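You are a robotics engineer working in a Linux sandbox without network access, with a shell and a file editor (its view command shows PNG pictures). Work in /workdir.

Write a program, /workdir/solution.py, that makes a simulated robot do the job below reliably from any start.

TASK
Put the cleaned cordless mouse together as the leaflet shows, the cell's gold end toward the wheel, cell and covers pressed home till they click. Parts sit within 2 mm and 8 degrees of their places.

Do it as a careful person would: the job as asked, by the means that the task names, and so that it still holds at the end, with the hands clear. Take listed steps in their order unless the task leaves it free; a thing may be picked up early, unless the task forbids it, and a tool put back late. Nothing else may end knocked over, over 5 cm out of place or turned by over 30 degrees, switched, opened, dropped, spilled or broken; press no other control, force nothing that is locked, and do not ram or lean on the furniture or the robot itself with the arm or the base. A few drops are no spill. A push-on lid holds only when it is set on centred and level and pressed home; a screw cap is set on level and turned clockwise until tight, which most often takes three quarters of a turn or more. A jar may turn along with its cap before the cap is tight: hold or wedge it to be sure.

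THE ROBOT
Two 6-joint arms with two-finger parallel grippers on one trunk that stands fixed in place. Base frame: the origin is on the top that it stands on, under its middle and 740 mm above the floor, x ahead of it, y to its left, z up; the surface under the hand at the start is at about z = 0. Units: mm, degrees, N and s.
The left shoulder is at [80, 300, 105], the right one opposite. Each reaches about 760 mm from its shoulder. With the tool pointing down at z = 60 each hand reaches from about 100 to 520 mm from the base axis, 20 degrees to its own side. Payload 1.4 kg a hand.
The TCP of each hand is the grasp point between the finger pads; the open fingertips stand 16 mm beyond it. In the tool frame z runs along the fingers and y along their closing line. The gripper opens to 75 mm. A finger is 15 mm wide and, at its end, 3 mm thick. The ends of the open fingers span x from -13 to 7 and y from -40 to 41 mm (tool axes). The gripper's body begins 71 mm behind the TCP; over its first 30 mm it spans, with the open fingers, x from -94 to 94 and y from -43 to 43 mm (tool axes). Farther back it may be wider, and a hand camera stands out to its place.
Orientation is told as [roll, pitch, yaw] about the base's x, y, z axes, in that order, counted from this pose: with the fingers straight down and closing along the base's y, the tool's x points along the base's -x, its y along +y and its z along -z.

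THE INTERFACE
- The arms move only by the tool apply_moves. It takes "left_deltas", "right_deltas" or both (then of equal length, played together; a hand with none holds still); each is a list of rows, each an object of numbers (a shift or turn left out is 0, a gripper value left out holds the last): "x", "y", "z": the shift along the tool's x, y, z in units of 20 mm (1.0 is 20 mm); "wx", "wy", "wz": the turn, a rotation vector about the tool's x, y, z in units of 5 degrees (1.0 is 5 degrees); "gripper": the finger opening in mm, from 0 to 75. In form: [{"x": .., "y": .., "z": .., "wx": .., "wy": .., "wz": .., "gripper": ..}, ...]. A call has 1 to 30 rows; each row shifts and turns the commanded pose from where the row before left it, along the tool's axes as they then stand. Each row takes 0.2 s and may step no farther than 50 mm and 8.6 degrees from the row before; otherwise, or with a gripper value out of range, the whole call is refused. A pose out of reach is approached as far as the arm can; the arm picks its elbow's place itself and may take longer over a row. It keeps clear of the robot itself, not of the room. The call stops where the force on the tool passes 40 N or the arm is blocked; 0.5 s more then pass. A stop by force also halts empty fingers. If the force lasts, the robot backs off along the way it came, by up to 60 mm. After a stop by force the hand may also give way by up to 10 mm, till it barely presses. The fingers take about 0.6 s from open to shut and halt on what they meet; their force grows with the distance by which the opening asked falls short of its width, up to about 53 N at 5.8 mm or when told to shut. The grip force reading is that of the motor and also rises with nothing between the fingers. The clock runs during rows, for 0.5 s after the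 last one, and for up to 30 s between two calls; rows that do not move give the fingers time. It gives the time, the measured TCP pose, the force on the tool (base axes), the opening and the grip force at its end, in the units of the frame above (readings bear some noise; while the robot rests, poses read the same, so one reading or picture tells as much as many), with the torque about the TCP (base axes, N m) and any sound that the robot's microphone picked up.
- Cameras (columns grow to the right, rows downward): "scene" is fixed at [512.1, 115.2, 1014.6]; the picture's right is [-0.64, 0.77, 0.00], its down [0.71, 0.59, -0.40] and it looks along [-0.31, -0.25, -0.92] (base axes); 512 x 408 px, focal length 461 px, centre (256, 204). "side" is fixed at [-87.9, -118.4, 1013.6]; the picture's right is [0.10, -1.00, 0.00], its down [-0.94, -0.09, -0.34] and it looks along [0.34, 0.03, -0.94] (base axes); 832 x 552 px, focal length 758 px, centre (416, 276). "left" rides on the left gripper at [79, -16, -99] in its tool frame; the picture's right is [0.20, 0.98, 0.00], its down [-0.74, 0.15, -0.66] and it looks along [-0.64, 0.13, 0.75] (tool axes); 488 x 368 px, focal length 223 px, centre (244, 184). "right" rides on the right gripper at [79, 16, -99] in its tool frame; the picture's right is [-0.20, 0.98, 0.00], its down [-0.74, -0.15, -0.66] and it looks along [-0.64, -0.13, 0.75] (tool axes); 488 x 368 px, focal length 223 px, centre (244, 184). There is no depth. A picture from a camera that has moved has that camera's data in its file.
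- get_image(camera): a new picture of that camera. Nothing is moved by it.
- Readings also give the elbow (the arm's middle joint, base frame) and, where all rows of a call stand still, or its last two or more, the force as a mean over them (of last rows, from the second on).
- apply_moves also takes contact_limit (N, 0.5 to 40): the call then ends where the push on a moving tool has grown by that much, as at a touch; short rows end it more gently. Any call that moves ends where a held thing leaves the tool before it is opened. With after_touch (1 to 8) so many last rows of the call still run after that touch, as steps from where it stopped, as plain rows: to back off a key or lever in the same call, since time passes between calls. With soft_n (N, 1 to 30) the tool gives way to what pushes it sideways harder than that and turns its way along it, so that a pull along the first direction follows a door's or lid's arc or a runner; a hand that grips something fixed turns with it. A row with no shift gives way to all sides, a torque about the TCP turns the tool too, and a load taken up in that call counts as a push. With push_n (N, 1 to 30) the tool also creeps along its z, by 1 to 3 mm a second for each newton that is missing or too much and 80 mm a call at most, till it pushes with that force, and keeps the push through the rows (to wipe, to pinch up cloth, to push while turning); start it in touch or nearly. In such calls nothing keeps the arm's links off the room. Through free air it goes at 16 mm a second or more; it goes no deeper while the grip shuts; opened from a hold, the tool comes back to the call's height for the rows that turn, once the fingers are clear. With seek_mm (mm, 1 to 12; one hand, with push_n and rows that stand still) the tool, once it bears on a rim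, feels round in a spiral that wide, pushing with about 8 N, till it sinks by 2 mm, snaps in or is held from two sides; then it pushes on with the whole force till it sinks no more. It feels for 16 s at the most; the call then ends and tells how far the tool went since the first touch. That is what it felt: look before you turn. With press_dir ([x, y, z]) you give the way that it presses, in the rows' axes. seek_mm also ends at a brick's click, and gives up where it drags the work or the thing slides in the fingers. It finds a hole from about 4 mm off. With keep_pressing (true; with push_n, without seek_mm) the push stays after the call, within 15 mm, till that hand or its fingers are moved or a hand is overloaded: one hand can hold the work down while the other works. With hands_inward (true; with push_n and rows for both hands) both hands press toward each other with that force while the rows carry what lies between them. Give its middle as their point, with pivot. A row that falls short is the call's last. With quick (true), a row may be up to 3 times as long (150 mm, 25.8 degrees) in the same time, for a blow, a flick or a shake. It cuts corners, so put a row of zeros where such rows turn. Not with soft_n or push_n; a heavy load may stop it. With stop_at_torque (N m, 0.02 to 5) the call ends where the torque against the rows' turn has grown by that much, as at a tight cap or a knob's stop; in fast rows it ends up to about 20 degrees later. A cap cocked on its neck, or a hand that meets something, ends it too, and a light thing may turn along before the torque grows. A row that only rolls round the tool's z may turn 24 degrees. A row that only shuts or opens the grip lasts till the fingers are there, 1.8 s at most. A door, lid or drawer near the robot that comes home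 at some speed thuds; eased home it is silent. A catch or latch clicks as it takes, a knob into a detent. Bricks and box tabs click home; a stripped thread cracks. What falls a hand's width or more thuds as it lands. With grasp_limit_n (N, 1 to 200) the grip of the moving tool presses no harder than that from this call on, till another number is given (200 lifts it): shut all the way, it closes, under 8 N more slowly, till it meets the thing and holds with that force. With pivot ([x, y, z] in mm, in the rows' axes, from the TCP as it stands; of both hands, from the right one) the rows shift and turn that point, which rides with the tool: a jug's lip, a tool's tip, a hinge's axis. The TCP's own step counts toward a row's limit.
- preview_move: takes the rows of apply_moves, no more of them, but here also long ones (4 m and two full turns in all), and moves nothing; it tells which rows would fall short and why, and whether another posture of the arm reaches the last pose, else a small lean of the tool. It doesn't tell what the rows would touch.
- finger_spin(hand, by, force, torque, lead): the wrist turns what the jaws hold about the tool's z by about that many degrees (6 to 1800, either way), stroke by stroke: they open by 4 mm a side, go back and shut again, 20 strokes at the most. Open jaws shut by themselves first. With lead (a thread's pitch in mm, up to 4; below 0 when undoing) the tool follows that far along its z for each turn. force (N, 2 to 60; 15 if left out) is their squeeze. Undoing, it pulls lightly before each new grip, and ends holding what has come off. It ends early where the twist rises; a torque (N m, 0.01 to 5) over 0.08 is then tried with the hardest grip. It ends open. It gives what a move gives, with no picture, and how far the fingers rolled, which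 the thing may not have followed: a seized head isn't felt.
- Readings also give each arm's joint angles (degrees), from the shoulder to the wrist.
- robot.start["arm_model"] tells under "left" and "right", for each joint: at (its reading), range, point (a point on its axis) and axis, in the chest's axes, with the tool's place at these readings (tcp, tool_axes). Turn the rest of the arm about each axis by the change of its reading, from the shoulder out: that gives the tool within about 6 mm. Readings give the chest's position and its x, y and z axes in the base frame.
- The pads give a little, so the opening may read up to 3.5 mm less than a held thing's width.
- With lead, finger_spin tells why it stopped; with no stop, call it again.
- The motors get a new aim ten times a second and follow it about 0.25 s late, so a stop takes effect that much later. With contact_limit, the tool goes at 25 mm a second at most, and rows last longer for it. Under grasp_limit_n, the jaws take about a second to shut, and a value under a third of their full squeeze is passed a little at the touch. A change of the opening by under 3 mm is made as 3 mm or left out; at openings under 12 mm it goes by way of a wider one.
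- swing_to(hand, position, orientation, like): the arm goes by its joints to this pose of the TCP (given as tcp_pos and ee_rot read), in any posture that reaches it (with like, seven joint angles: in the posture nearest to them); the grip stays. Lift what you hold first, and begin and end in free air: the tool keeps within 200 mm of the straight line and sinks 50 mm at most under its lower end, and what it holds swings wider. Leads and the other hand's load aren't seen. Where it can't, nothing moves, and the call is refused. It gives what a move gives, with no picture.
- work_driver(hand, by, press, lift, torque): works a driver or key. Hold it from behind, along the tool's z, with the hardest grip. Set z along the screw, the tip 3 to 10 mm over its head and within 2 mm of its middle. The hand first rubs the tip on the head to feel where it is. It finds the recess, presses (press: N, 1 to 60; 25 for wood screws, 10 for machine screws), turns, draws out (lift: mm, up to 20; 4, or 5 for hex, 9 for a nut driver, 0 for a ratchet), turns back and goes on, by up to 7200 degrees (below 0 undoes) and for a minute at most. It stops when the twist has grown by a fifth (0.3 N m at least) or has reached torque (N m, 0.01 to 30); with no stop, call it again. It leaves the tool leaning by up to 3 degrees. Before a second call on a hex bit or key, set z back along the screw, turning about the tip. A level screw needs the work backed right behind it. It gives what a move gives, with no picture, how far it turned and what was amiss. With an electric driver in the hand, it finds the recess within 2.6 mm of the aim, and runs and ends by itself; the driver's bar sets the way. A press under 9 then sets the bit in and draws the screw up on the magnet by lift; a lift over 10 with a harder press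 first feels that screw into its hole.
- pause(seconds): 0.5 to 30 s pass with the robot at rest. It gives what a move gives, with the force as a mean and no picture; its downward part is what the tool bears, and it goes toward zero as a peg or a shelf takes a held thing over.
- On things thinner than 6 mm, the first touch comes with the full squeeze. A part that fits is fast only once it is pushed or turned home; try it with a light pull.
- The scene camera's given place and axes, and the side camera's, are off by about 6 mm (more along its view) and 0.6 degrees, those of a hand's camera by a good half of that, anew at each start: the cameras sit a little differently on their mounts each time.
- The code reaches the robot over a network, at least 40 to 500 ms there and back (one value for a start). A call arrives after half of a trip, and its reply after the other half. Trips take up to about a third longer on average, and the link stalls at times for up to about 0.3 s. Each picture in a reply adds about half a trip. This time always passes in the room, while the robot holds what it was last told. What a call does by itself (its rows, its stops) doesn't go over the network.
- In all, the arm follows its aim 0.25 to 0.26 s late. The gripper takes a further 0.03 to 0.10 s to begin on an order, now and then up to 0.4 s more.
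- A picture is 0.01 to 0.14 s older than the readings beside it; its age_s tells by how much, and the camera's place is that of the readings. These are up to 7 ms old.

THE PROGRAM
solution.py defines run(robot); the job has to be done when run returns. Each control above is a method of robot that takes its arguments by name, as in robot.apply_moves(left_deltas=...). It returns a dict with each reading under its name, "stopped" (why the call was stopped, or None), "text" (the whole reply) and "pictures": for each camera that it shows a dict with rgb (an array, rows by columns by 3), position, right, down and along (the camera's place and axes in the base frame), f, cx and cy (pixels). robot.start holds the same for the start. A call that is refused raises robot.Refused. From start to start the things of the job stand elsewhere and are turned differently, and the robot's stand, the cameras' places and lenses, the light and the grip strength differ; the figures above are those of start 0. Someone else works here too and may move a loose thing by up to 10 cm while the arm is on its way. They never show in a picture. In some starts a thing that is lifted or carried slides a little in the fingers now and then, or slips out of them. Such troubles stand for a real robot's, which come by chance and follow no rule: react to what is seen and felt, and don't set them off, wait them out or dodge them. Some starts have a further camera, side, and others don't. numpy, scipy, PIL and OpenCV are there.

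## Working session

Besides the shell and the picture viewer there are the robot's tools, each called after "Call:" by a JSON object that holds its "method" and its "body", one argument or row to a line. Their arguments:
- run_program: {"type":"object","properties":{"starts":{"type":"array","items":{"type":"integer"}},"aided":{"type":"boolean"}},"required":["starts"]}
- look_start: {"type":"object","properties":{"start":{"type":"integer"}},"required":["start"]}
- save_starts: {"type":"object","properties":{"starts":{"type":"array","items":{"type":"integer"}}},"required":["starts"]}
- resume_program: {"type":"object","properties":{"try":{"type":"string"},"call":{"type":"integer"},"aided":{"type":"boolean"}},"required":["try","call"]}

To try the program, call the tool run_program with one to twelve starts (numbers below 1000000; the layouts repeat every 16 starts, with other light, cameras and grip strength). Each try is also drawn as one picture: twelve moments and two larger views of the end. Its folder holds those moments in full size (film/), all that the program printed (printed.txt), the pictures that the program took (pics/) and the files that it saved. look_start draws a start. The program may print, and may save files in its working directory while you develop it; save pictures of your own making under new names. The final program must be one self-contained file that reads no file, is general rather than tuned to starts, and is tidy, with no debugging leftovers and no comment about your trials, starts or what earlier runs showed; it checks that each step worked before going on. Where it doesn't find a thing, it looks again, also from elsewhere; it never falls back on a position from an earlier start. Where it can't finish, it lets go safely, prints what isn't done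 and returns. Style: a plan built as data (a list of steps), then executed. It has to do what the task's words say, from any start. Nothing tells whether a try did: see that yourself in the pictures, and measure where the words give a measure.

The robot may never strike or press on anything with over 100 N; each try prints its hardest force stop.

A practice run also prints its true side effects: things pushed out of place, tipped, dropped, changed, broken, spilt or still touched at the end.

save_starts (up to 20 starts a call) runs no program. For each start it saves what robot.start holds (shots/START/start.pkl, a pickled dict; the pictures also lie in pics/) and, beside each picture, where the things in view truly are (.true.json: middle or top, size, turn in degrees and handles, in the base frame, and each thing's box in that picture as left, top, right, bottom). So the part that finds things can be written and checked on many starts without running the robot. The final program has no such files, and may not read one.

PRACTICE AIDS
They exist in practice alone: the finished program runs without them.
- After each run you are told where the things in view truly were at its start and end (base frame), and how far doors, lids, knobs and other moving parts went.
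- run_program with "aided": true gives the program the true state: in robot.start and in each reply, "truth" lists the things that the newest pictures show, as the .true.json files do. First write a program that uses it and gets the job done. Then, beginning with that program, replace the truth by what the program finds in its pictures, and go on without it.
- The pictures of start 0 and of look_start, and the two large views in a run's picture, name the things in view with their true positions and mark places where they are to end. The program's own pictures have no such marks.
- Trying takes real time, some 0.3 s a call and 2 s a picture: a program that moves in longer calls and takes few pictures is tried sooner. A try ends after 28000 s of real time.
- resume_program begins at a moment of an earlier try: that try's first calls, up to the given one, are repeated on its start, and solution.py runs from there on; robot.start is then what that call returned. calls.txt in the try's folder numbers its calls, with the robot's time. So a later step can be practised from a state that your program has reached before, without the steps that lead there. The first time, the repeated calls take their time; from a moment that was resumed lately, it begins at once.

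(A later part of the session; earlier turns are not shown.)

```bash
cd /workdir/dev; cat p1_geometry.py p2_models.py
```

```text
"""Puts a cordless mouse together: board, wheel, cell, button cover and palm cover into the shell.

The scene camera tells roughly where the parts lie. A hand's camera then fits a model of each part
to its picture, and the arm is corrected until the part in the fingers is over its seat. Lengths
are in mm, angles in degrees, forces in N.
"""
import copy
import itertools
from collections import Counter, namedtuple
from dataclasses import dataclass, replace

import cv2
import numpy as np
from scipy.spatial import ConvexHull, cKDTree
from scipy.spatial.transform import Rotation


class Trouble(Exception):
    """A step went wrong in a way that another attempt may put right."""


# ---------------------------------------------------------------- poses (4 x 4 matrices)

def pose(rotation=np.eye(3), position=(0, 0, 0)):
    matrix = np.eye(4)
    matrix[:3, :3], matrix[:3, 3] = rotation, position
    return matrix


def turn(x=0, y=0, z=0):
    """The pose that is turned by this rotation vector."""
    return pose(cv2.Rodrigues(np.radians(np.array([x, y, z], float)))[0])


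def shift(x=0, y=0, z=0):
    return pose(position=(x, y, z))


def flat(x, y, z, yaw):
    return shift(x, y, z) @ turn(z=yaw)


def inverse(matrix):
    return pose(matrix[:3, :3].T, -matrix[:3, :3].T @ matrix[:3, 3])


def apply(matrix, points):
    return np.asarray(points, float) @ matrix[:3, :3].T + matrix[:3, 3]


def twist(step):
    return shift(*step[:3]) @ turn(*step[3:])


def untwist(matrix):
    return np.r_[matrix[:3, 3], Rotation.from_matrix(matrix[:3, :3]).as_rotvec(degrees=True)]


def gap(start, end):
    """Shift and rotation vector from one pose to another, along the base's axes."""
    return np.r_[end[:3, 3] - start[:3, 3], untwist(end @ inverse(start))[3:]]


def yaw_of(matrix):
    return np.degrees(np.arctan2(matrix[1, 0] - matrix[0, 1], matrix[0, 0] + matrix[1, 1]))


def pitch_of(tool):
    """By how much a hand is tipped about its fingers' closing line; the camera's side up is positive."""
    return np.degrees(np.arctan2(tool[2, 0], -tool[2, 2]))


def levelled(place):
    return flat(*place[:3, 3], yaw_of(place))


def wrap(angle):
    return (angle + 180) % 360 - 180


def length(vectors):
    return np.linalg.norm(vectors, axis=-1)


def unit(vectors):
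    return vectors / np.maximum(length(vectors), 1e-9)[..., None]


def lattice(*axes):
    return np.stack(np.meshgrid(*axes), -1).astype(float)


# ---------------------------------------------------------------- shapes

TABLE, SHELL, BLACK, FINGER, WHITE, CIRCUIT, GOLD, BLUE, RED, STEEL, GREY, BRIGHT, SHADE = STUFFS = range(13)


class Model:
    """A solid made of convex pieces, each given as (corners, stuff)."""

    def __init__(self, pieces):
        self.pieces = pieces
        points, planes, edges, owners = [], [], [], []
        for number, (corners, _) in enumerate(pieces):
            hull = ConvexHull(corners)
            faces, face = np.unique(hull.equations.round(4), axis=0, return_inverse=True)
            face = face.ravel() + len(planes)
            for i, (triangle, beside) in enumerate(zip(hull.simplices + len(points), hull.neighbors)):
                edges += [(triangle[k - 1], triangle[k - 2], face[i], face[j])
                          for k, j in enumerate(beside) if j > i and face[i] != face[j]]
            owners += [number] * len(faces)
            points += list(hull.points)
            planes += list(faces)
        self.points, self.planes, self.edges, self.owners = map(np.array, (points, planes, edges, owners))
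        self.stuffs = np.array([stuff for _, stuff in pieces])
        self.sharp = (self.planes[self.edges[:, 2], :3] * self.planes[self.edges[:, 3], :3]).sum(1) < 0.85

    def heights(self, eye):
        """How far the eye stands in front of each face."""
        return self.planes[:, :3] @ eye + self.planes[:, 3]

    def cast(self, eye, rays):
        """For each ray, one over the depth at which it meets the solid (0: never) and the stuff there."""
        heights = self.heights(eye)
        heights[abs(heights) < 1e-6] = -1e-6
        scaled = (-self.planes[:, :3] / heights[:, None]).astype(np.float32)
        entry, leave = np.zeros((2, len(self.pieces), len(rays)), np.float32)
        for bound, faces, extreme in ((entry, heights > 0, np.minimum), (leave, heights < 0, np.maximum)):
            pieces, first = np.unique(self.owners[faces], return_index=True)
            bound[pieces] = extreme.reduceat(rays.astype(np.float32) @ scaled[faces].T, first, axis=1).T
        nearness = np.where(entry > np.maximum(leave, 0), entry, 0)
        return nearness.max(0), self.stuffs[nearness.argmax(0)]


def box(xs, ys, zs):
    return list(itertools.product(xs, ys, zs))


def lathe(axis, profile, at=(0, 0, 0), sides=24):
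    """A round solid about the x, y or z axis, from pairs of radius and place along that axis."""
    angles = np.linspace(0, 2 * np.pi, sides, endpoint=False)
    ring = np.c_[np.cos(angles), np.sin(angles)]
    return np.vstack([np.insert(radius * ring, axis, along, axis=1) for radius, along in profile]) + at


def outline(inset, z, count=49):
    """The mouse's oval outline; the first half of its points goes round the front."""
    angles = np.linspace(0, 2 * np.pi, count)
    ring = np.c_[np.cos(angles), np.sin(angles)]
    ring /= (abs(ring) ** 2.6).sum(1, keepdims=True) ** (1 / 2.6)
    return np.c_[ring * (27 - inset, 54 - inset), np.full(count, z)]


def wall(corners, sections, stuff):
    rings = [outline(inset, z) for inset, z in corners]
    return [(np.vstack([ring[k:k + 2] for ring in rings]), stuff) for k in range(sections)]


def mirrored(pieces):
    return pieces + [(np.multiply(corners, (-1, 1, 1)), stuff) for corners, stuff in pieces]


def moved(pieces, place):
    return [(apply(place, corners), stuff) for corners, stuff in pieces]


def shell_pieces():
    return [(np.vstack([outline(1, 0), outline(0, 1.5), outline(0, 5)]), SHELL),
            *wall([(2.5, 4.9), (4.5, 9.9), (4.65, 9.9), (4.65, 4.9)], 48, SHELL),
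            *mirrored([(lathe(2, [(1.5, 1), (1.5, 9.5), (0.5, 12.2)], (10, 12, 0), 12), SHELL),
                       (box((7.55, 10), (-5, -1), (5, 15.3)), SHELL),
                       (box((7.55, 10), (-40, -36), (5, 15.3)), SHELL)]),
            (box((-4.5, 4.5), (6, 7), (5, 18.9)), GOLD),
            (box((-4.5, 4.5), (-48.3, -47.5), (5, 18.9)), STEEL),
            (box((11.9, 18.1), (-8.8, -7.4), (5, 5.1)), WHITE),
            (box((14.3, 15.7), (-11.2, -5), (5, 5.1)), WHITE),
            (box((12, 17.8), (-31.8, -29), (5, 5.1)), WHITE)]


def board_pieces():
    horns = [(box((4.6, 7.9), (inner, outer), (11.9, 13.7)) + box((6, 7.9), (flare, outer), (16,)), WHITE)
             for inner, flare, outer in ((2.05, 0, -1.5), (5.95, 8, 9.5))]
    return [(box((-15, 15), (-15, 15), (0, 1.45)), CIRCUIT),
            (box((-4, 4), (-14, -9.2), (1.45, 3.6)), BLACK),
            *mirrored([(lathe(2, [(4.3, 1.45), (4.3, 1.5)], (10, -10, 0)), WHITE),
                       (lathe(2, [(2.15, 1.45), (2.15, 1.55)], (10, -10, 0)), CIRCUIT),
                       (box((4.6, 7.9), (-1.5, 9.5), (1.45, 11.9)), WHITE), *horns,
                       (box((9.35, 14.5), (1, 13), (1.45, 7.2)), BLACK),
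                       (box((10.8, 13.2), (8.8, 10.4), (7.2, 7.9)), RED)])]


def wheel_pieces():
    return [(lathe(0, [(10.8, -3.5), (12, -2), (12, 2), (10.8, 3.5)], sides=36), BLACK),
            (lathe(0, [(8.5, -3.6), (8.5, 3.6)]), WHITE),
            (lathe(0, [(1.5, -8.5), (1.5, 8.5)], sides=16), WHITE)]


def cell_pieces():
    return [(lathe(1, [(7.15, -25), (7.15, 9.2)], sides=32), BLUE),
            (lathe(1, [(7.15, 9.2), (7.15, 24)], sides=32), GOLD),
            (lathe(1, [(2.4, 24), (2.4, 25.2)], sides=16), STEEL)]


def button_cover_pieces():
    def half_width(y):
        return 27 * (1 - (y / 54) ** 2.6) ** (1 / 2.6)

    def roof(x, y):
        ridge = (12.8 + 2.2 * y / 54) * (1 - y / 54)
        return x, y, 16.6 + ridge * max(1 - (abs(x) / half_width(y)) ** 2.44, 0) ** 0.48

    rows = 54 * np.sin(np.linspace(0, 1.44, 13))
    button = [roof(5.3 + (half_width(y) - 5.3) * part, y)
              for y in rows for part in (0, 0.3, 0.55, 0.72, 0.85, 0.94, 0.985, 1)]
    strips = [([roof(x, y) for x in (-5.3, 5.3) for y in ends] + box((-5.3, 5.3), ends, (16.6,)), GREY)
              for ends in ((0, 13), (39.5, 53.6))]
    pieces = (wall([(0, 0), (2, 0), (0, 16.6), (2, 16.6)], 24, BLACK) + strips
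              + mirrored([(button + box((5.3,), rows, (16.6,)), BLACK)]))
    return moved(pieces, shift(y=-26.9))


def palm_cover_pieces():
    rim = outline(0, 0)[:25]
    lengthwise = (rim[:, 1] / 54) ** 2
    dome = [np.c_[rim[:, :2] * size, 17 + 12.1 * ((1 - lengthwise) * (1 - size ** 2.74) ** 0.55
                                                  + lengthwise * (1 - size ** 3.3) ** 0.58)]
            for size in (1, 0.985, 0.95, 0.89, 0.8, 0.68, 0.52, 0.3, 0)]
    pieces = wall([(0, 0), (2, 0), (0, 17), (2, 17)], 24, RED) + [(np.vstack(dome), RED)]
    return moved(pieces, flat(0, 26.9, 0, 180))


def finger_model(opening, last=-56):
    """Both fingers in the tool's frame, from their tips back to the given z."""
    sections = [box((-3.5, 5.7), (0.1, 2.3), (14.9,)), box((-5.8, 6.7), (0.1, 2.8), (13.4,)),
                box((-17.5, 6.7), (0.1, 5.1), (0.2,)), box((-29, 6.7), (0.9, 7.4), (-12.7,)),
                box((-17.6 + 0.9 * last, 6.7), (0.1 - 0.06 * last, 2.1 - 0.42 * last), (last,))]
    finger = moved([(sum(sections[:4], []), FINGER), (sum(sections[3:], []), FINGER)], shift(y=opening / 2))
    return Model(finger + [(corners * (1, -1, 1), stuff) for corners, stuff in finger])


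DOWN = np.diag([-1.0, 1.0, -1.0, 1.0])   # the tool with its fingers straight down
FINGERTIPS = np.array([1.0, 0.0, 15.0])  # the middle of the fingers' end in the tool's frame
PADS = shift(z=12)                       # about where a part swings between them
HAND = Model([(box((-94, 6), (-46, 46), (-76, -60)), BLACK)])   # the gripper's body in the tool's frame
TRUNK = Model([(lathe(2, [(44, 0), (44, 70)]), BLACK)])
LEAFLET = Model([(box((0, 193), (-210, 210), (0,)) + box((135,), (-210, 210), (265,)), WHITE)])

# A way to hold a part: the camera toward its nose (side 1) or tail (-1), the hand tipped about the
# fingers' closing line by pitch, and that line turned out of square by slant and out of level by lean.
Way = namedtuple('Way', 'arm side pitch slant lean', defaults=(0, 0, 0))


def squared(way):
    """The way in which a part that is taken out of square comes to be held."""
    return way._replace(slant=90 * round(way.slant / 90), lean=0)


@dataclass(eq=False)
class Part:
    """A part as it lies on the table. The fingers close along its x axis; its nose is at +y."""
    name: str
    model: Model
    rest: float                     # height of its origin over the table
    seats: list                     # its poses in the shell, any of which will do
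    grip: tuple                     # where the fingertips go
    width: float                    # between the fingers; 0 if they only push it
    squeeze: float
    way_in: tuple = ()              # stations down to the seat: offset along y, height, allowed error
    pitches: tuple = (-11, 0, 11)   # the hand's least, best and greatest pitch at the seat
    view: float = 0                 # how much better its seat is seen from the nose than from the tail
    askew: tuple = ()               # slants and leans at which it may be taken, only to be laid elsewhere
    slack: float = 13               # by how much the fingers open to let it go
    thumb: float = None             # if it clicks home: the fingers' opening for pressing on its top
    spin: int = None                # the axis about which it looks the same
    hollow: bool = False            # whether it roofs the table under it over
    onward: tuple = None            # if it has to be turned over: its next lie, and that one's pose

    def __post_init__(self):
        self.clicks = self.thumb is not None
        low, high = self.model.points.min(0), self.model.points.max(0)
        self.top, self.bounds = high[2], Model([(box(*zip(low, high)), BLACK)])
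        footprint = ConvexHull(self.model.points[:, :2])
        self.radius, self.rim = np.sqrt(footprint.volume / np.pi), self.model.points[footprint.vertices] * (1, 1, 0)
        shade = [(np.vstack([self.rim * (0.94, 0.94, 0) + (0, 0, z) for z in (0, 0.05)]), SHADE)]
        self.lying = Model(self.model.pieces + shade) if self.hollow else self.model
        rays = lattice(np.arange(-60, 60), np.arange(-60, 60), [-1000]).reshape(-1, 3)
        nearness, stuffs = self.model.cast(np.array([0, 0, 1000]), rays)
        self.mix = np.bincount(stuffs[nearness > 0], minlength=len(STUFFS)) / (nearness > 0).sum()

    def spread(self, *values):
        """Uncertainties of its pose, less the turn that cannot be seen."""
        return np.where(np.arange(-3, 3) == (np.nan if self.spin is None else self.spin), 0.01, values)

    def hold(self, way):
        """The tool's pose in the part's frame."""
        slope = np.sin(np.radians(way.pitch))
        lead = max(12 * slope, 6 * slope) * way.side
        return (flat(*self.grip, way.slant) @ shift(0, lead, 5.5 * abs(slope) + abs(way.lean) / 7) @ turn(y=way.lean)
                @ turn(z=-90 * way.side) @ DOWN @ turn(y=way.pitch) @ shift(*-FINGERTIPS))

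    def span(self, way):
        """How wide the part is between fingers that hold it so."""
        sine, cosine = np.sin(np.radians(abs(way.slant))), np.cos(np.radians(way.slant))
        return min((self.width + 14 * sine) / cosine, self.width * cosine + np.ptp(self.rim[:, 1]) * sine)

    def opening(self, way):
        """How far the fingers open to come down round the part."""
        return min(75, self.span(way) + 17) if self.width else 0

    def on_table(self, place):
        return flat(*place[:2, 3], self.rest, yaw_of(place))

    def upsets(self, *steps, **changes):
        """The lies of this part when it is tipped further and further over, each given as a rotation and
        the point of the part to take it by. Each is righted by way of the one before."""
        lies, onward, before = [], self, np.eye(4)
        for rotation, grip in steps:
            lie = rotation @ shift(z=-self.top / 2)
            lie = shift(z=-apply(lie, self.model.points)[:, 2].min()) @ lie
            onward = replace(self, model=Model(moved(self.model.pieces, lie)), seats=[], askew=(), hollow=False,
                             grip=apply(lie, grip), onward=(onward, lie @ inverse(before)), **changes)
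            lies, before = lies + [onward], lie
        return lies


MOUSE = Part('mouse', Model(shell_pieces()), 0, [], (0, -4, 2), 54, 20, askew=((20, 0),))
BOARD = Part('board', Model(board_pieces()), 0, [shift(0, 22, 5)], (0, 4, 11.5), 15.8, 18,
             ((2.2, 21, 1.2), (0.2, 10.5, 0.6)), (-11, 10, 21), view=-6,
             askew=((18, 0), (32, 0), (0, 14), (18, 14)))
WHEEL = Part('wheel', Model(wheel_pieces()), 12, [flat(0, 26, 18.5, yaw) for yaw in (0, 180)], (0, 0, 4.8), 7, 18,
             ((0, 18.5, 0.7),), (-11, 10, 21), spin=0, askew=((20, 0), (0, 14), (20, 14), (90, 0)))
CELL = Part('cell', Model(cell_pieces()), 7.25, [shift(0, -20.8, 13)], (0, 0, -3.8), 14.5, 30,
            ((0, 17, 0.6),), (-6, 19, 21), view=6, thumb=0, spin=1,
            askew=((20, 0), (38, 0), (0, 15), (20, 15), (90, 0)))
COVER_ASKEW = ((22, 0), (22, 8))
BUTTON_COVER = Part('button cover', Model(button_cover_pieces()), 0, [shift(0, 27, 5)], (0, -15, 7), 54, 25,
                    ((0, 26, 2.5), (0.2, 9, 0.7)), view=-40, thumb=22, hollow=True, askew=COVER_ASKEW)
PALM_COVER = Part('palm cover', Model(palm_cover_pieces()), 0, [shift(0, -27, 5)], (0, 15, 7), 54, 25,
                  ((-4, 33, 2), (-0.3, 9, 0.7)), view=40, thumb=22, hollow=True, askew=COVER_ASKEW)
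# A wheel that has fallen over leans on its axle. It is taken by its rim and tipped upright.
FALLEN_WHEEL = Part('wheel', Model(moved(wheel_pieces(), turn(x=28) @ turn(y=-90))), 8.2,
                    [flat(0, 26, 18.5, yaw) @ turn(x=90 - 28) for yaw in (90, -90)], (0, 0, -6), 24, 18,
                    ((0, 18.5, 0.7),), (-36, 28, 36), slack=7, askew=((24, 0), (66, 0), (90, 0)))
PARTS = (MOUSE, BOARD, WHEEL, CELL, BUTTON_COVER, PALM_COVER)
OTHER_LIES = (FALLEN_WHEEL,
              *BUTTON_COVER.upsets((turn(x=90), (0, -17, 13)), (turn(x=192), (0, -13, 11))),
              *PALM_COVER.upsets((turn(x=-90), (0, 17, 13)), (turn(x=-188), (0, 13, 11))))
# The board's plain underside is easily mistaken for a shadow, so it is looked for last.
RARE_LIES = tuple(BOARD.upsets((turn(x=133), (0, -2, 5)), (turn(x=180), (0, 0, 6)), width=30))
```

```bash
cd /workdir/dev; cat p4_arm.py p9_dev.py
```

```text
# ---------------------------------------------------------------- moving

JOINTS = [0, 1, 3, 4, 5, 6]                               # of the seven readings, those that move
STIFFNESS = np.radians([80, 80, 80, 10, 10, 10]) * 1000   # N mm for each degree off its aim
JERK = np.array([0.12, 0.18, 0.16, 0.15, 0.13, 0.1])      # by how much a joint's slip misses its aim
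SUBSETS = np.array(list(itertools.product((False, True), repeat=6)))

# The left hand as balls (x, y, z, radius): those that stand alone, the pairs on both sides of the
# body, and the pairs on the shut fingers. First its true outline, then the wider one that the robot
# keeps clear of itself.
OUTLINE = ([(80, -16, -100, 26), (-44, 0, -125, 35), (-44, 0, -185, 45), (-89, 0, -76, 6)],
           [(-89, 38, -76, 6), (-45, 38, -76, 6), (2, 38, -76, 6)],
           [(1, 1, 10, 4), (-13, 2, 0, 4), (-25, 4, -13, 5), (-44, 10, -36, 7)])
GUARDED = ([(83, -20, -89, 17), (62, -16, -113, 25), (-44, 0, -125, 35), (-56, 0, -176, 46)],
           [(-2, 55, -62, 15), (-46, 25, -69, 45), (-78, 48, -62, 21)],
           [(0, 0, 7, 11), (0, 8, -30, 13), (-30, 0, -23, 17)])


class Arm:
    """One arm with its gripper and camera. Its joints stick and slip, so each is aimed past its goal
    by the lag that it has lately shown in that direction."""

    def __init__(self, robot, side):
        self.robot, self.side = robot, side
        self.outward = 1 if side == 'left' else -1
        model = robot.start['arm_model'][side]
        chest = np.array(robot.start['chest position'])
        self.zero, self.limits = np.array(model['at'])[JOINTS], np.array(model['range'])[JOINTS]
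        self.points, self.axes = np.array(model['point'])[JOINTS] + chest, unit(np.array(model['axis'])[JOINTS])
        self.flange = pose(Rotation.from_matrix(np.transpose(model['tool_axes'])).as_matrix(), model['tcp'] + chest)
        self.foot = shift(*self.points[0, :2])
        self.skew = np.zeros(3)          # how the hand is turned from its reading, along the arm's heading
        self.lag = np.array([[0.45, 1.15, 0.75, 0.75, 0.8, 0.8], [-0.45, -1.65, -0.7, -1.1, -0.8, -0.9]])
        self.clicks = 0
        self.parked = self.pressing = False
        self.held = self.in_hand = None  # the part in the fingers and its pose in the tool's frame
        self.width = 0                   # of that part, between the fingers
        self.grip = None                 # the tool's pose in that part's frame, as it was meant to be
        self.read(robot.start)
        self.aim = self.reading
        self.mount = self.find_mount(robot.start['pictures'][side])

    # ---- its build

    @property
    def overhang(self):
        """How much higher the hand goes for a cover, which hangs far down if it swings in the fingers."""
        return 22 if self.held and self.held.hollow else 0

    def chain(self, joints):
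        """The tool's pose as the robot reads it, and a point and the direction of each joint's axis."""
        link, points, axes = np.eye(4), [], []
        for point, axis, angle in zip(self.points, self.axes, joints - self.zero):
            points.append(apply(link, point))
            axes.append(link[:3, :3] @ axis)
            step = turn(*axis * angle)
            step[:3, 3] = point - step[:3, :3] @ point
            link = link @ step
        return link @ self.flange, np.array(points), np.array(axes)

    def heading(self, joints):
        return turn(*self.axes[0] * joints[0])

    def skewed(self, reading, joints):
        """Where the tool truly is at a reading, as far as that is known."""
        return pose((turn(*apply(self.heading(joints), self.skew)) @ reading)[:3, :3], reading[:3, 3])

    def tool_at(self, joints):
        return self.skewed(self.chain(joints)[0], joints)

    def learn(self, rotation, bodies):
        """Takes in that the hand, and so all that it has just seen, is further turned by this much."""
        before = self.tool
        self.skew = np.clip(self.skew + apply(self.heading(-self.joints), rotation), -11, 11)
        self.tool = self.skewed(self.reading, self.joints)
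        for body in bodies:
            body.pose = self.tool @ inverse(before) @ body.pose

    def jacobian(self, joints):
        """The tool's pose, and its shift and turn for a degree of each joint."""
        tool, points, axes = self.chain(joints)
        return self.skewed(tool, joints), np.vstack([np.radians(np.cross(axes, tool[:3, 3] - points)).T, axes.T])

    def give(self, joints, force):
        """By how much the joints are aimed past a touch to press straight down with a force."""
        return -force * np.degrees(self.jacobian(joints)[1][2]) / STIFFNESS

    def solve(self, goal, joints=None):
        """The joint angles for a pose of the tool, or None."""
        if joints is None:
            x, y, _ = apply(goal, (-44, 0, -166)) - self.points[0]
            heading = np.degrees(np.arctan2(y, x))
            joints = self.zero.copy()
            joints[0] = heading * self.axes[0, 2]
            joints[5] = wrap(yaw_of(goal @ DOWN) - heading) * np.sign(self.axes[5, 2])
        for _ in range(20):
            tool, jacobian = self.jacobian(joints)
            error = gap(tool, goal)
            if length(error) < 0.01:
                return joints
            step = np.linalg.solve(jacobian.T @ jacobian + 0.002 * np.eye(6), jacobian.T @ error)
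            joints = joints + step * min(1, 25 / abs(step).max())
        return None

    def margin(self, joints):
        """How far the joints are from the ends of their ranges."""
        return -np.inf if joints is None else min(*joints - self.limits[:, 0], *self.limits[:, 1] - joints)

    def balls(self, shape, tool, opening):
        """Centres and radii of a shape of the hand; the fingers' come last."""
        single, body, fingers = shape
        pairs = np.vstack([body, np.add(fingers, (0, opening / 2, 0, 0))])
        balls = np.vstack([single, np.hstack([pairs, pairs * (1, -1, 1, 1)]).reshape(-1, 4)])
        return apply(tool, balls[:, :3] * (1, self.outward, 1)), balls[:, 3]

    def figure(self):
        """A rough body of the whole arm as it stands."""
        knots = [self.foot[:3, 3] + (-10, 0, 36), *self.chain(self.joints)[1][1:5], apply(self.tool, (0, 0, -60))]
        limb = lathe(2, [(38, -36), (38, 36)], sides=8)
        plate = apply(self.foot, box((-36, 38), (-102, 102), (0, 3)))
        pieces = [plate] + [np.vstack([limb + a, limb + b]) for a, b in zip(knots, knots[1:])]
        return Body(Model([(corners, BLACK) for corners in pieces]), np.eye(4))

    def own_room(self, joints, opening):
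        """The room between the hand and the robot, whose members count as boxes with rounded edges."""
        tool, points, _ = self.chain(joints)
        centres, radii = self.balls(GUARDED, tool, opening)
        heading, other_foot = self.heading(joints), shift(*self.points[0, :2] * (1, -1))
        members = [(self.foot, (-31, 0, 44), (38, 76, 0), 34), (self.foot, (1, 0, 30), (18, 16, 20), 15),
                   (self.foot @ heading, (8, 0, 106), (18, 0, 6), 37),
                   (shift(*points[1]) @ heading @ turn(y=joints[1]), (0, 0, 117), (19, 22, 143), 7),
                   (np.eye(4), (-12, 0, 16), (0, 0, 21), 61), (np.eye(4), (-4, 0, 300), (4, 2, 300), 4),
                   (other_foot, (-31, 0, 44), (38, 76, 0), 34), (other_foot, (0, 0, 180), (10, 10, 180), 35)]
        return min((length(np.maximum(abs(apply(inverse(frame), centres) - middle) - halves, 0)) - radii).min() - rim
                   for frame, middle, halves, rim in members)

    def room(self, joints, opening, solids, table=False):
        """The room between the hand or forearm and some convex bodies and, but for the fingers, the table."""
        tool, points, _ = self.chain(joints)
        centres, radii = self.balls(OUTLINE, self.skewed(tool, joints), opening)
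        least = (centres[:, 2] - radii)[:-2 * len(OUTLINE[2])].min() if table else np.inf
        centres, radii = np.vstack([centres, points[3], (points[2] + points[3]) / 2]), np.r_[radii, 50, 45]
        for solid in solids:
            outside = apply(inverse(solid.pose), centres) @ solid.model.planes[:, :3].T + solid.model.planes[:, 3]
            least = min(least, (outside.max(1) - radii).min())
        return least

    # ---- talking to the robot

    def read(self, reply):
        rotation = Rotation.from_euler('xyz', reply[self.side + '_ee_rot'], degrees=True).as_matrix()
        self.reading = pose(rotation, reply[self.side + '_tcp_pos']) @ DOWN
        angles = np.array(reply[self.side + '_joint angles'])[JOINTS]
        self.tool = self.skewed(self.reading, angles)
        solved = self.solve(self.tool, angles)
        self.joints = angles if solved is None else solved
        self.opening = reply[self.side + '_grip_width']
        self.load = reply[self.side + '_force'][2]
        self.bearing = self.load > 5.5  # whether the tool presses down on something
        self.clicks += any(sound in str(reply.get('heard')) for sound in ('snap', 'click'))

    @staticmethod
    def row(start, end):
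        step = untwist(inverse(start) @ end) / (20, 20, 20, 5, 5, 5)
        return dict(zip(('x', 'y', 'z', 'wx', 'wy', 'wz'), map(float, step)))

    def move(self, rows, **options):
        reply = self.robot.apply_moves(**{self.side + '_deltas': rows}, **options)
        self.read(reply)
        return reply

    def send(self, rows, **options):
        for first in range(0, len(rows), 30):
            reply = self.move(rows[first:first + 30], **options)
            if reply['stopped'] or 'out of reach' in reply['text']:
                self.regain()
                raise Trouble(f"the {self.side} arm was stopped ({reply['stopped'] or 'out of reach'})")
        self.mind_grip()

    def mind_grip(self):
        """Fingers that have come closer have lost their part, or hold it otherwise."""
        part = self.held
        if part and self.opening < self.width - 4.5:
            self.held, self.width = part if self.opening > 2.5 else None, self.opening
            raise Trouble(f'the {part.name} slipped')

    def regain(self):
        """After a stop the arm's aim is not known: lifts the hand and sets the aim anew. A part that
        was being pressed is left where it is."""
        if self.pressing and self.held:
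            self.move([{'gripper': float(min(75, self.opening + self.held.slack))}, {}, {}, {}])
            self.held = None
        self.pressing = False
        self.move([self.row(self.reading, shift(z=12) @ self.reading)] * 4 + [{}])
        self.aim = self.reading
        angles = Rotation.from_matrix((self.aim @ DOWN)[:3, :3]).as_euler('xyz', degrees=True)
        try:
            self.robot.swing_to(hand=self.side, position=self.aim[:3, 3].tolist(), orientation=angles.tolist(),
                                like=np.insert(self.joints, 2, 0).tolist())
        except self.robot.Refused:
            pass
        self.read(self.robot.pause(seconds=1))
        self.mind_grip()

    def allows(self, aims, play=3):
        """Whether the robot would take these aims for the joints, and some play about the last."""
        samples = np.unique(np.linspace(0, len(aims) - 1, 26).round().astype(int))
        poses = [self.aim] + [self.chain(aims[k])[0] for k in samples]
        poses += [shift(play * x, play * y) @ poses[-1] for x, y in ((1, 0), (0, 1), (-1, 0), (0, -1))]
        rows = [self.row(start, end) for start, end in zip(poses, poses[1:])]
        return 'would meet' not in self.robot.preview_move(**{self.side + '_deltas': rows})['text']

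    # ---- moves

    def play(self, aims):
        """Gives the motors these joint angles, one after the other."""
        rows = []
        for joints in aims:
            start, goal = self.aim, self.chain(np.clip(joints, *(self.limits + (0.3, -0.3)).T))[0]
            whole = untwist(inverse(start) @ goal)
            count = 1 + int(max(length(whole[:3]) / 48, length(whole[3:]) / 8.3))
            for k in range(1, count + 1):
                step = start @ twist(whole * k / count)
                rows.append(self.row(self.aim, step))
                self.aim = step
        self.send(rows + [{}])

    def aims(self, path):
        """What the motors have to be given for the joints to take a path, with their lag made up for."""
        lead, aims = self.lag.mean(0), []
        for before, joints in zip([self.joints] + path, path):
            lead = np.select([joints > before + 0.01, joints < before - 0.01], list(self.lag), lead)
            if not aims:
                aims += [before + 0.8 * lead] * 2
            aims.append(joints + lead)
        return aims

    def follow(self, path, touching=False):
        """Takes the joints along a path, and learns their lag from where they stop."""
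        start, aims = self.joints, self.aims(path)
        way = np.sign((aims[-1] - path[-1] - self.lag.mean(0)).round(3))
        self.parked = False
        self.play(aims)
        if not touching and not self.bearing:
            moving = np.flatnonzero((way != 0) & (way * (path[-1] - start) > 0))
            change = np.clip(path[-1] - self.joints, -0.8, 0.8)
            self.lag[(way[moving] < 0).astype(int), moving] += 0.45 * change[moving]
            self.lag = np.clip(self.lag, [[-0.3], [-3]], [[3], [0.3]])

    def line(self, goal, step=6):
        """The joints' path that takes the tool straight to a pose, or as far as their ranges allow."""
        whole, joints, path = untwist(inverse(self.tool) @ goal), self.joints, []
        count = 2 + int(max(length(whole[:3]) / step, length(whole[3:]) / 4))
        for k in range(1, count + 1):
            joints = self.solve(self.tool @ twist(whole * k / count), joints)
            if self.margin(joints) < min(0, self.margin(self.joints)):
                break
            path.append(joints)
        return path or [self.joints]

    def reaches(self, goal):
        path = self.line(goal)
        return length(gap(self.tool_at(path[-1]), goal)) < 1 and self.allows(self.aims(path))

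    def settle(self, goal, tolerance):
        """Brings the tool to a pose within a tolerance (shifts and turns along the base's axes).
        Every joint that moves slips by chance, so the last steps are made with as few as will do.
        If the tool comes to bear on something, it stays just above that; gives that height."""
        floor = -np.inf
        if length(gap(self.tool, goal)[:3]) > 6:
            self.follow(self.line(goal))
        for _ in range(7):
            if self.bearing:
                self.ease()
                floor = self.tool[2, 3] + 1.5
                goal = shift(z=max(0, floor - goal[2, 3])) @ goal
            good = abs(gap(self.tool, goal)) < tolerance
            if good.all():
                break
            effect = self.jacobian(self.joints)[1] / np.array(tolerance)[:, None]
            wanted, subsets = effect @ (self.line(goal)[-1] - self.joints), SUBSETS[0 if good[:3].all() else 1:]
            steps = [np.linalg.lstsq(effect * subset, wanted, rcond=None)[0] * subset for subset in subsets]
            misses = [((effect @ step - wanted) ** 2).sum() + ((effect * JERK * subset) ** 2).sum()
                      for step, subset in zip(steps, subsets)]
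            step = steps[np.argmin(misses)]
            if not step.any():
                break
            self.follow([self.joints + step])
        return floor

    def ease(self):
        """Stops pushing against whatever the tool touches."""
        self.play([self.joints])

    def lower(self, goal, step=2):
        """Goes slowly toward a pose that lies beyond a touch."""
        self.follow(self.line(goal, step), touching=True)
        self.ease()

    def land(self, stops):
        """Goes down through some poses in short steps, and no deeper while the tool bears hard on the table."""
        lift = 0
        for start, end in zip(stops, stops[1:]):
            whole = untwist(inverse(start) @ end)
            count = int(np.ceil((start[2, 3] - end[2, 3]) / 4.5))
            for k in range(1, count + 1):
                self.follow(self.line(shift(z=lift) @ start @ twist(whole * k / count), 3), touching=True)
                lift += 4.5 * (self.load > 13)
        self.ease()

    def lean(self, force):
        """Pushes straight down with a force on what the tool touches, if the robot allows, then eases off."""
        give = self.give(self.joints, force)
        start = self.joints + np.where(give > 0, self.lag[0], self.lag[1]) * np.minimum(abs(give), 1)
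        aims = [start + give * share for share in (0.15, 0.3, 0.5, 0.7, 0.85, 1, 1, 1)]
        if self.allows(aims, play=0):
            self.pressing = True
            self.play(aims)
            self.play([self.joints + give * share for share in (0.6, 0.3, 0.1, 0)])
            self.pressing = False

    def sweep(self, step):
        """Goes slowly by a step along the table, and up and away from what has been pushed."""
        self.follow(self.line(shift(*1.2 * step) @ self.tool, 4), touching=True)
        self.follow(self.line(shift(*-0.2 * step + (0, 0, 12)) @ self.tool))
        self.rise(30)

    def rise(self, height):
        self.follow(self.line(shift(z=height) @ self.tool))

    def fingers(self, opening, squeeze=200):
        self.send([{'gripper': float(opening)}] + [{}] * 3, grasp_limit_n=squeeze)

    # ---- its camera

    def look(self, past_held=True):
        """A picture of the hand's camera, in which the fingers, and unless told otherwise the
        part that they hold, count as standing in the way."""
        picture = self.robot.get_image(camera=self.side)['pictures'][self.side]
        blockers = [Body(finger_model(self.opening), self.tool)]
        if self.held and past_held:
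            blockers.append(Body(self.held.model, self.tool @ self.in_hand))
        shot = Shot(picture, self.tool @ self.mount, blockers)
        shot.hide(Body(HAND, self.tool))
        return shot

    def find_mount(self, picture):
        """Where the camera sits on the hand, from how it sees the open fingers."""
        told = inverse(self.tool) @ Shot.told_camera(picture)
        shot, model = Shot(picture, told, background=BRIGHT), finger_model(self.opening, -40)
        trials = [Body(model, shift(z=z), np.array([4, 4, 4, 0.2, 0.2, 0.2])) for z in range(-12, 13, 4)]
        for fingers in trials:
            shot.slide(fingers, 14)
            shot.fit([fingers], (6, 5, 4, 3, 3, 3))
        fingers = max(trials, key=lambda trial: trial.fit)
        note('mount', self.side, fingers.fit, -fingers.pose[:3, 3])
        return inverse(fingers.pose) @ told if fingers.fit > 0.45 else told




# ---- development only
import pickle, time, traceback
CALLS, NOTES = [], []
def _fmt(a):
    if isinstance(a, np.ndarray) and a.shape == (4, 4): return f'<{a[0,3]:.1f} {a[1,3]:.1f} {a[2,3]:.1f} yaw {yaw_of(a):.1f} tilt {np.degrees(np.arccos(np.clip(a[2,2],-1,1))):.1f}>'
    if isinstance(a, np.ndarray): return '[' + ' '.join(f'{x:.1f}' for x in a.ravel()) + ']'
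    if isinstance(a, (float, np.floating)): return f'{a:.2f}'
    if isinstance(a, (tuple, list)): return '(' + ' '.join(map(_fmt, a)) + ')'
    return str(a)
def note(*args, shot=None, bodies=()):
    text = f'{len(CALLS)} ' + ' '.join(map(_fmt, args))
    entry = dict(text=text, call=len(CALLS), kind=args[0])
    if shot is not None:
        pic = max([i for i, c in enumerate(CALLS) if c[0] == 'get_image'], default=None)
        pack = lambda bs: [(b.model.pieces, b.pose.copy(), b.spread, b.expected) for b in bs if b is not None]
        entry.update(pic=pic, camera=shot.camera, blockers=pack(shot.blockers), bodies=pack(bodies))
    NOTES.append(entry)
class Recorder:
    def __init__(self, robot): self._r = robot; self.start = robot.start; self.Refused = robot.Refused
    def __getattr__(self, name):
        def call(**kw):
            try: reply = getattr(self._r, name)(**kw)
            except self._r.Refused as e:
                CALLS.append((name, kw, ('refused', str(e)))); raise
            CALLS.append((name, kw, reply)); return reply
        return call
_run = run
def run(robot):
    t = time.process_time()
    try: _run(Recorder(robot))
    except Exception: note('CRASH', traceback.format_exc()); print(traceback.format_exc()[-600:])
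    note('cpu', time.process_time() - t)
    open('notes.txt', 'w').write('\n'.join(n['text'] for n in NOTES) + '\n')
    pickle.dump((robot.start, CALLS, NOTES), open('log.pkl', 'wb'))
```

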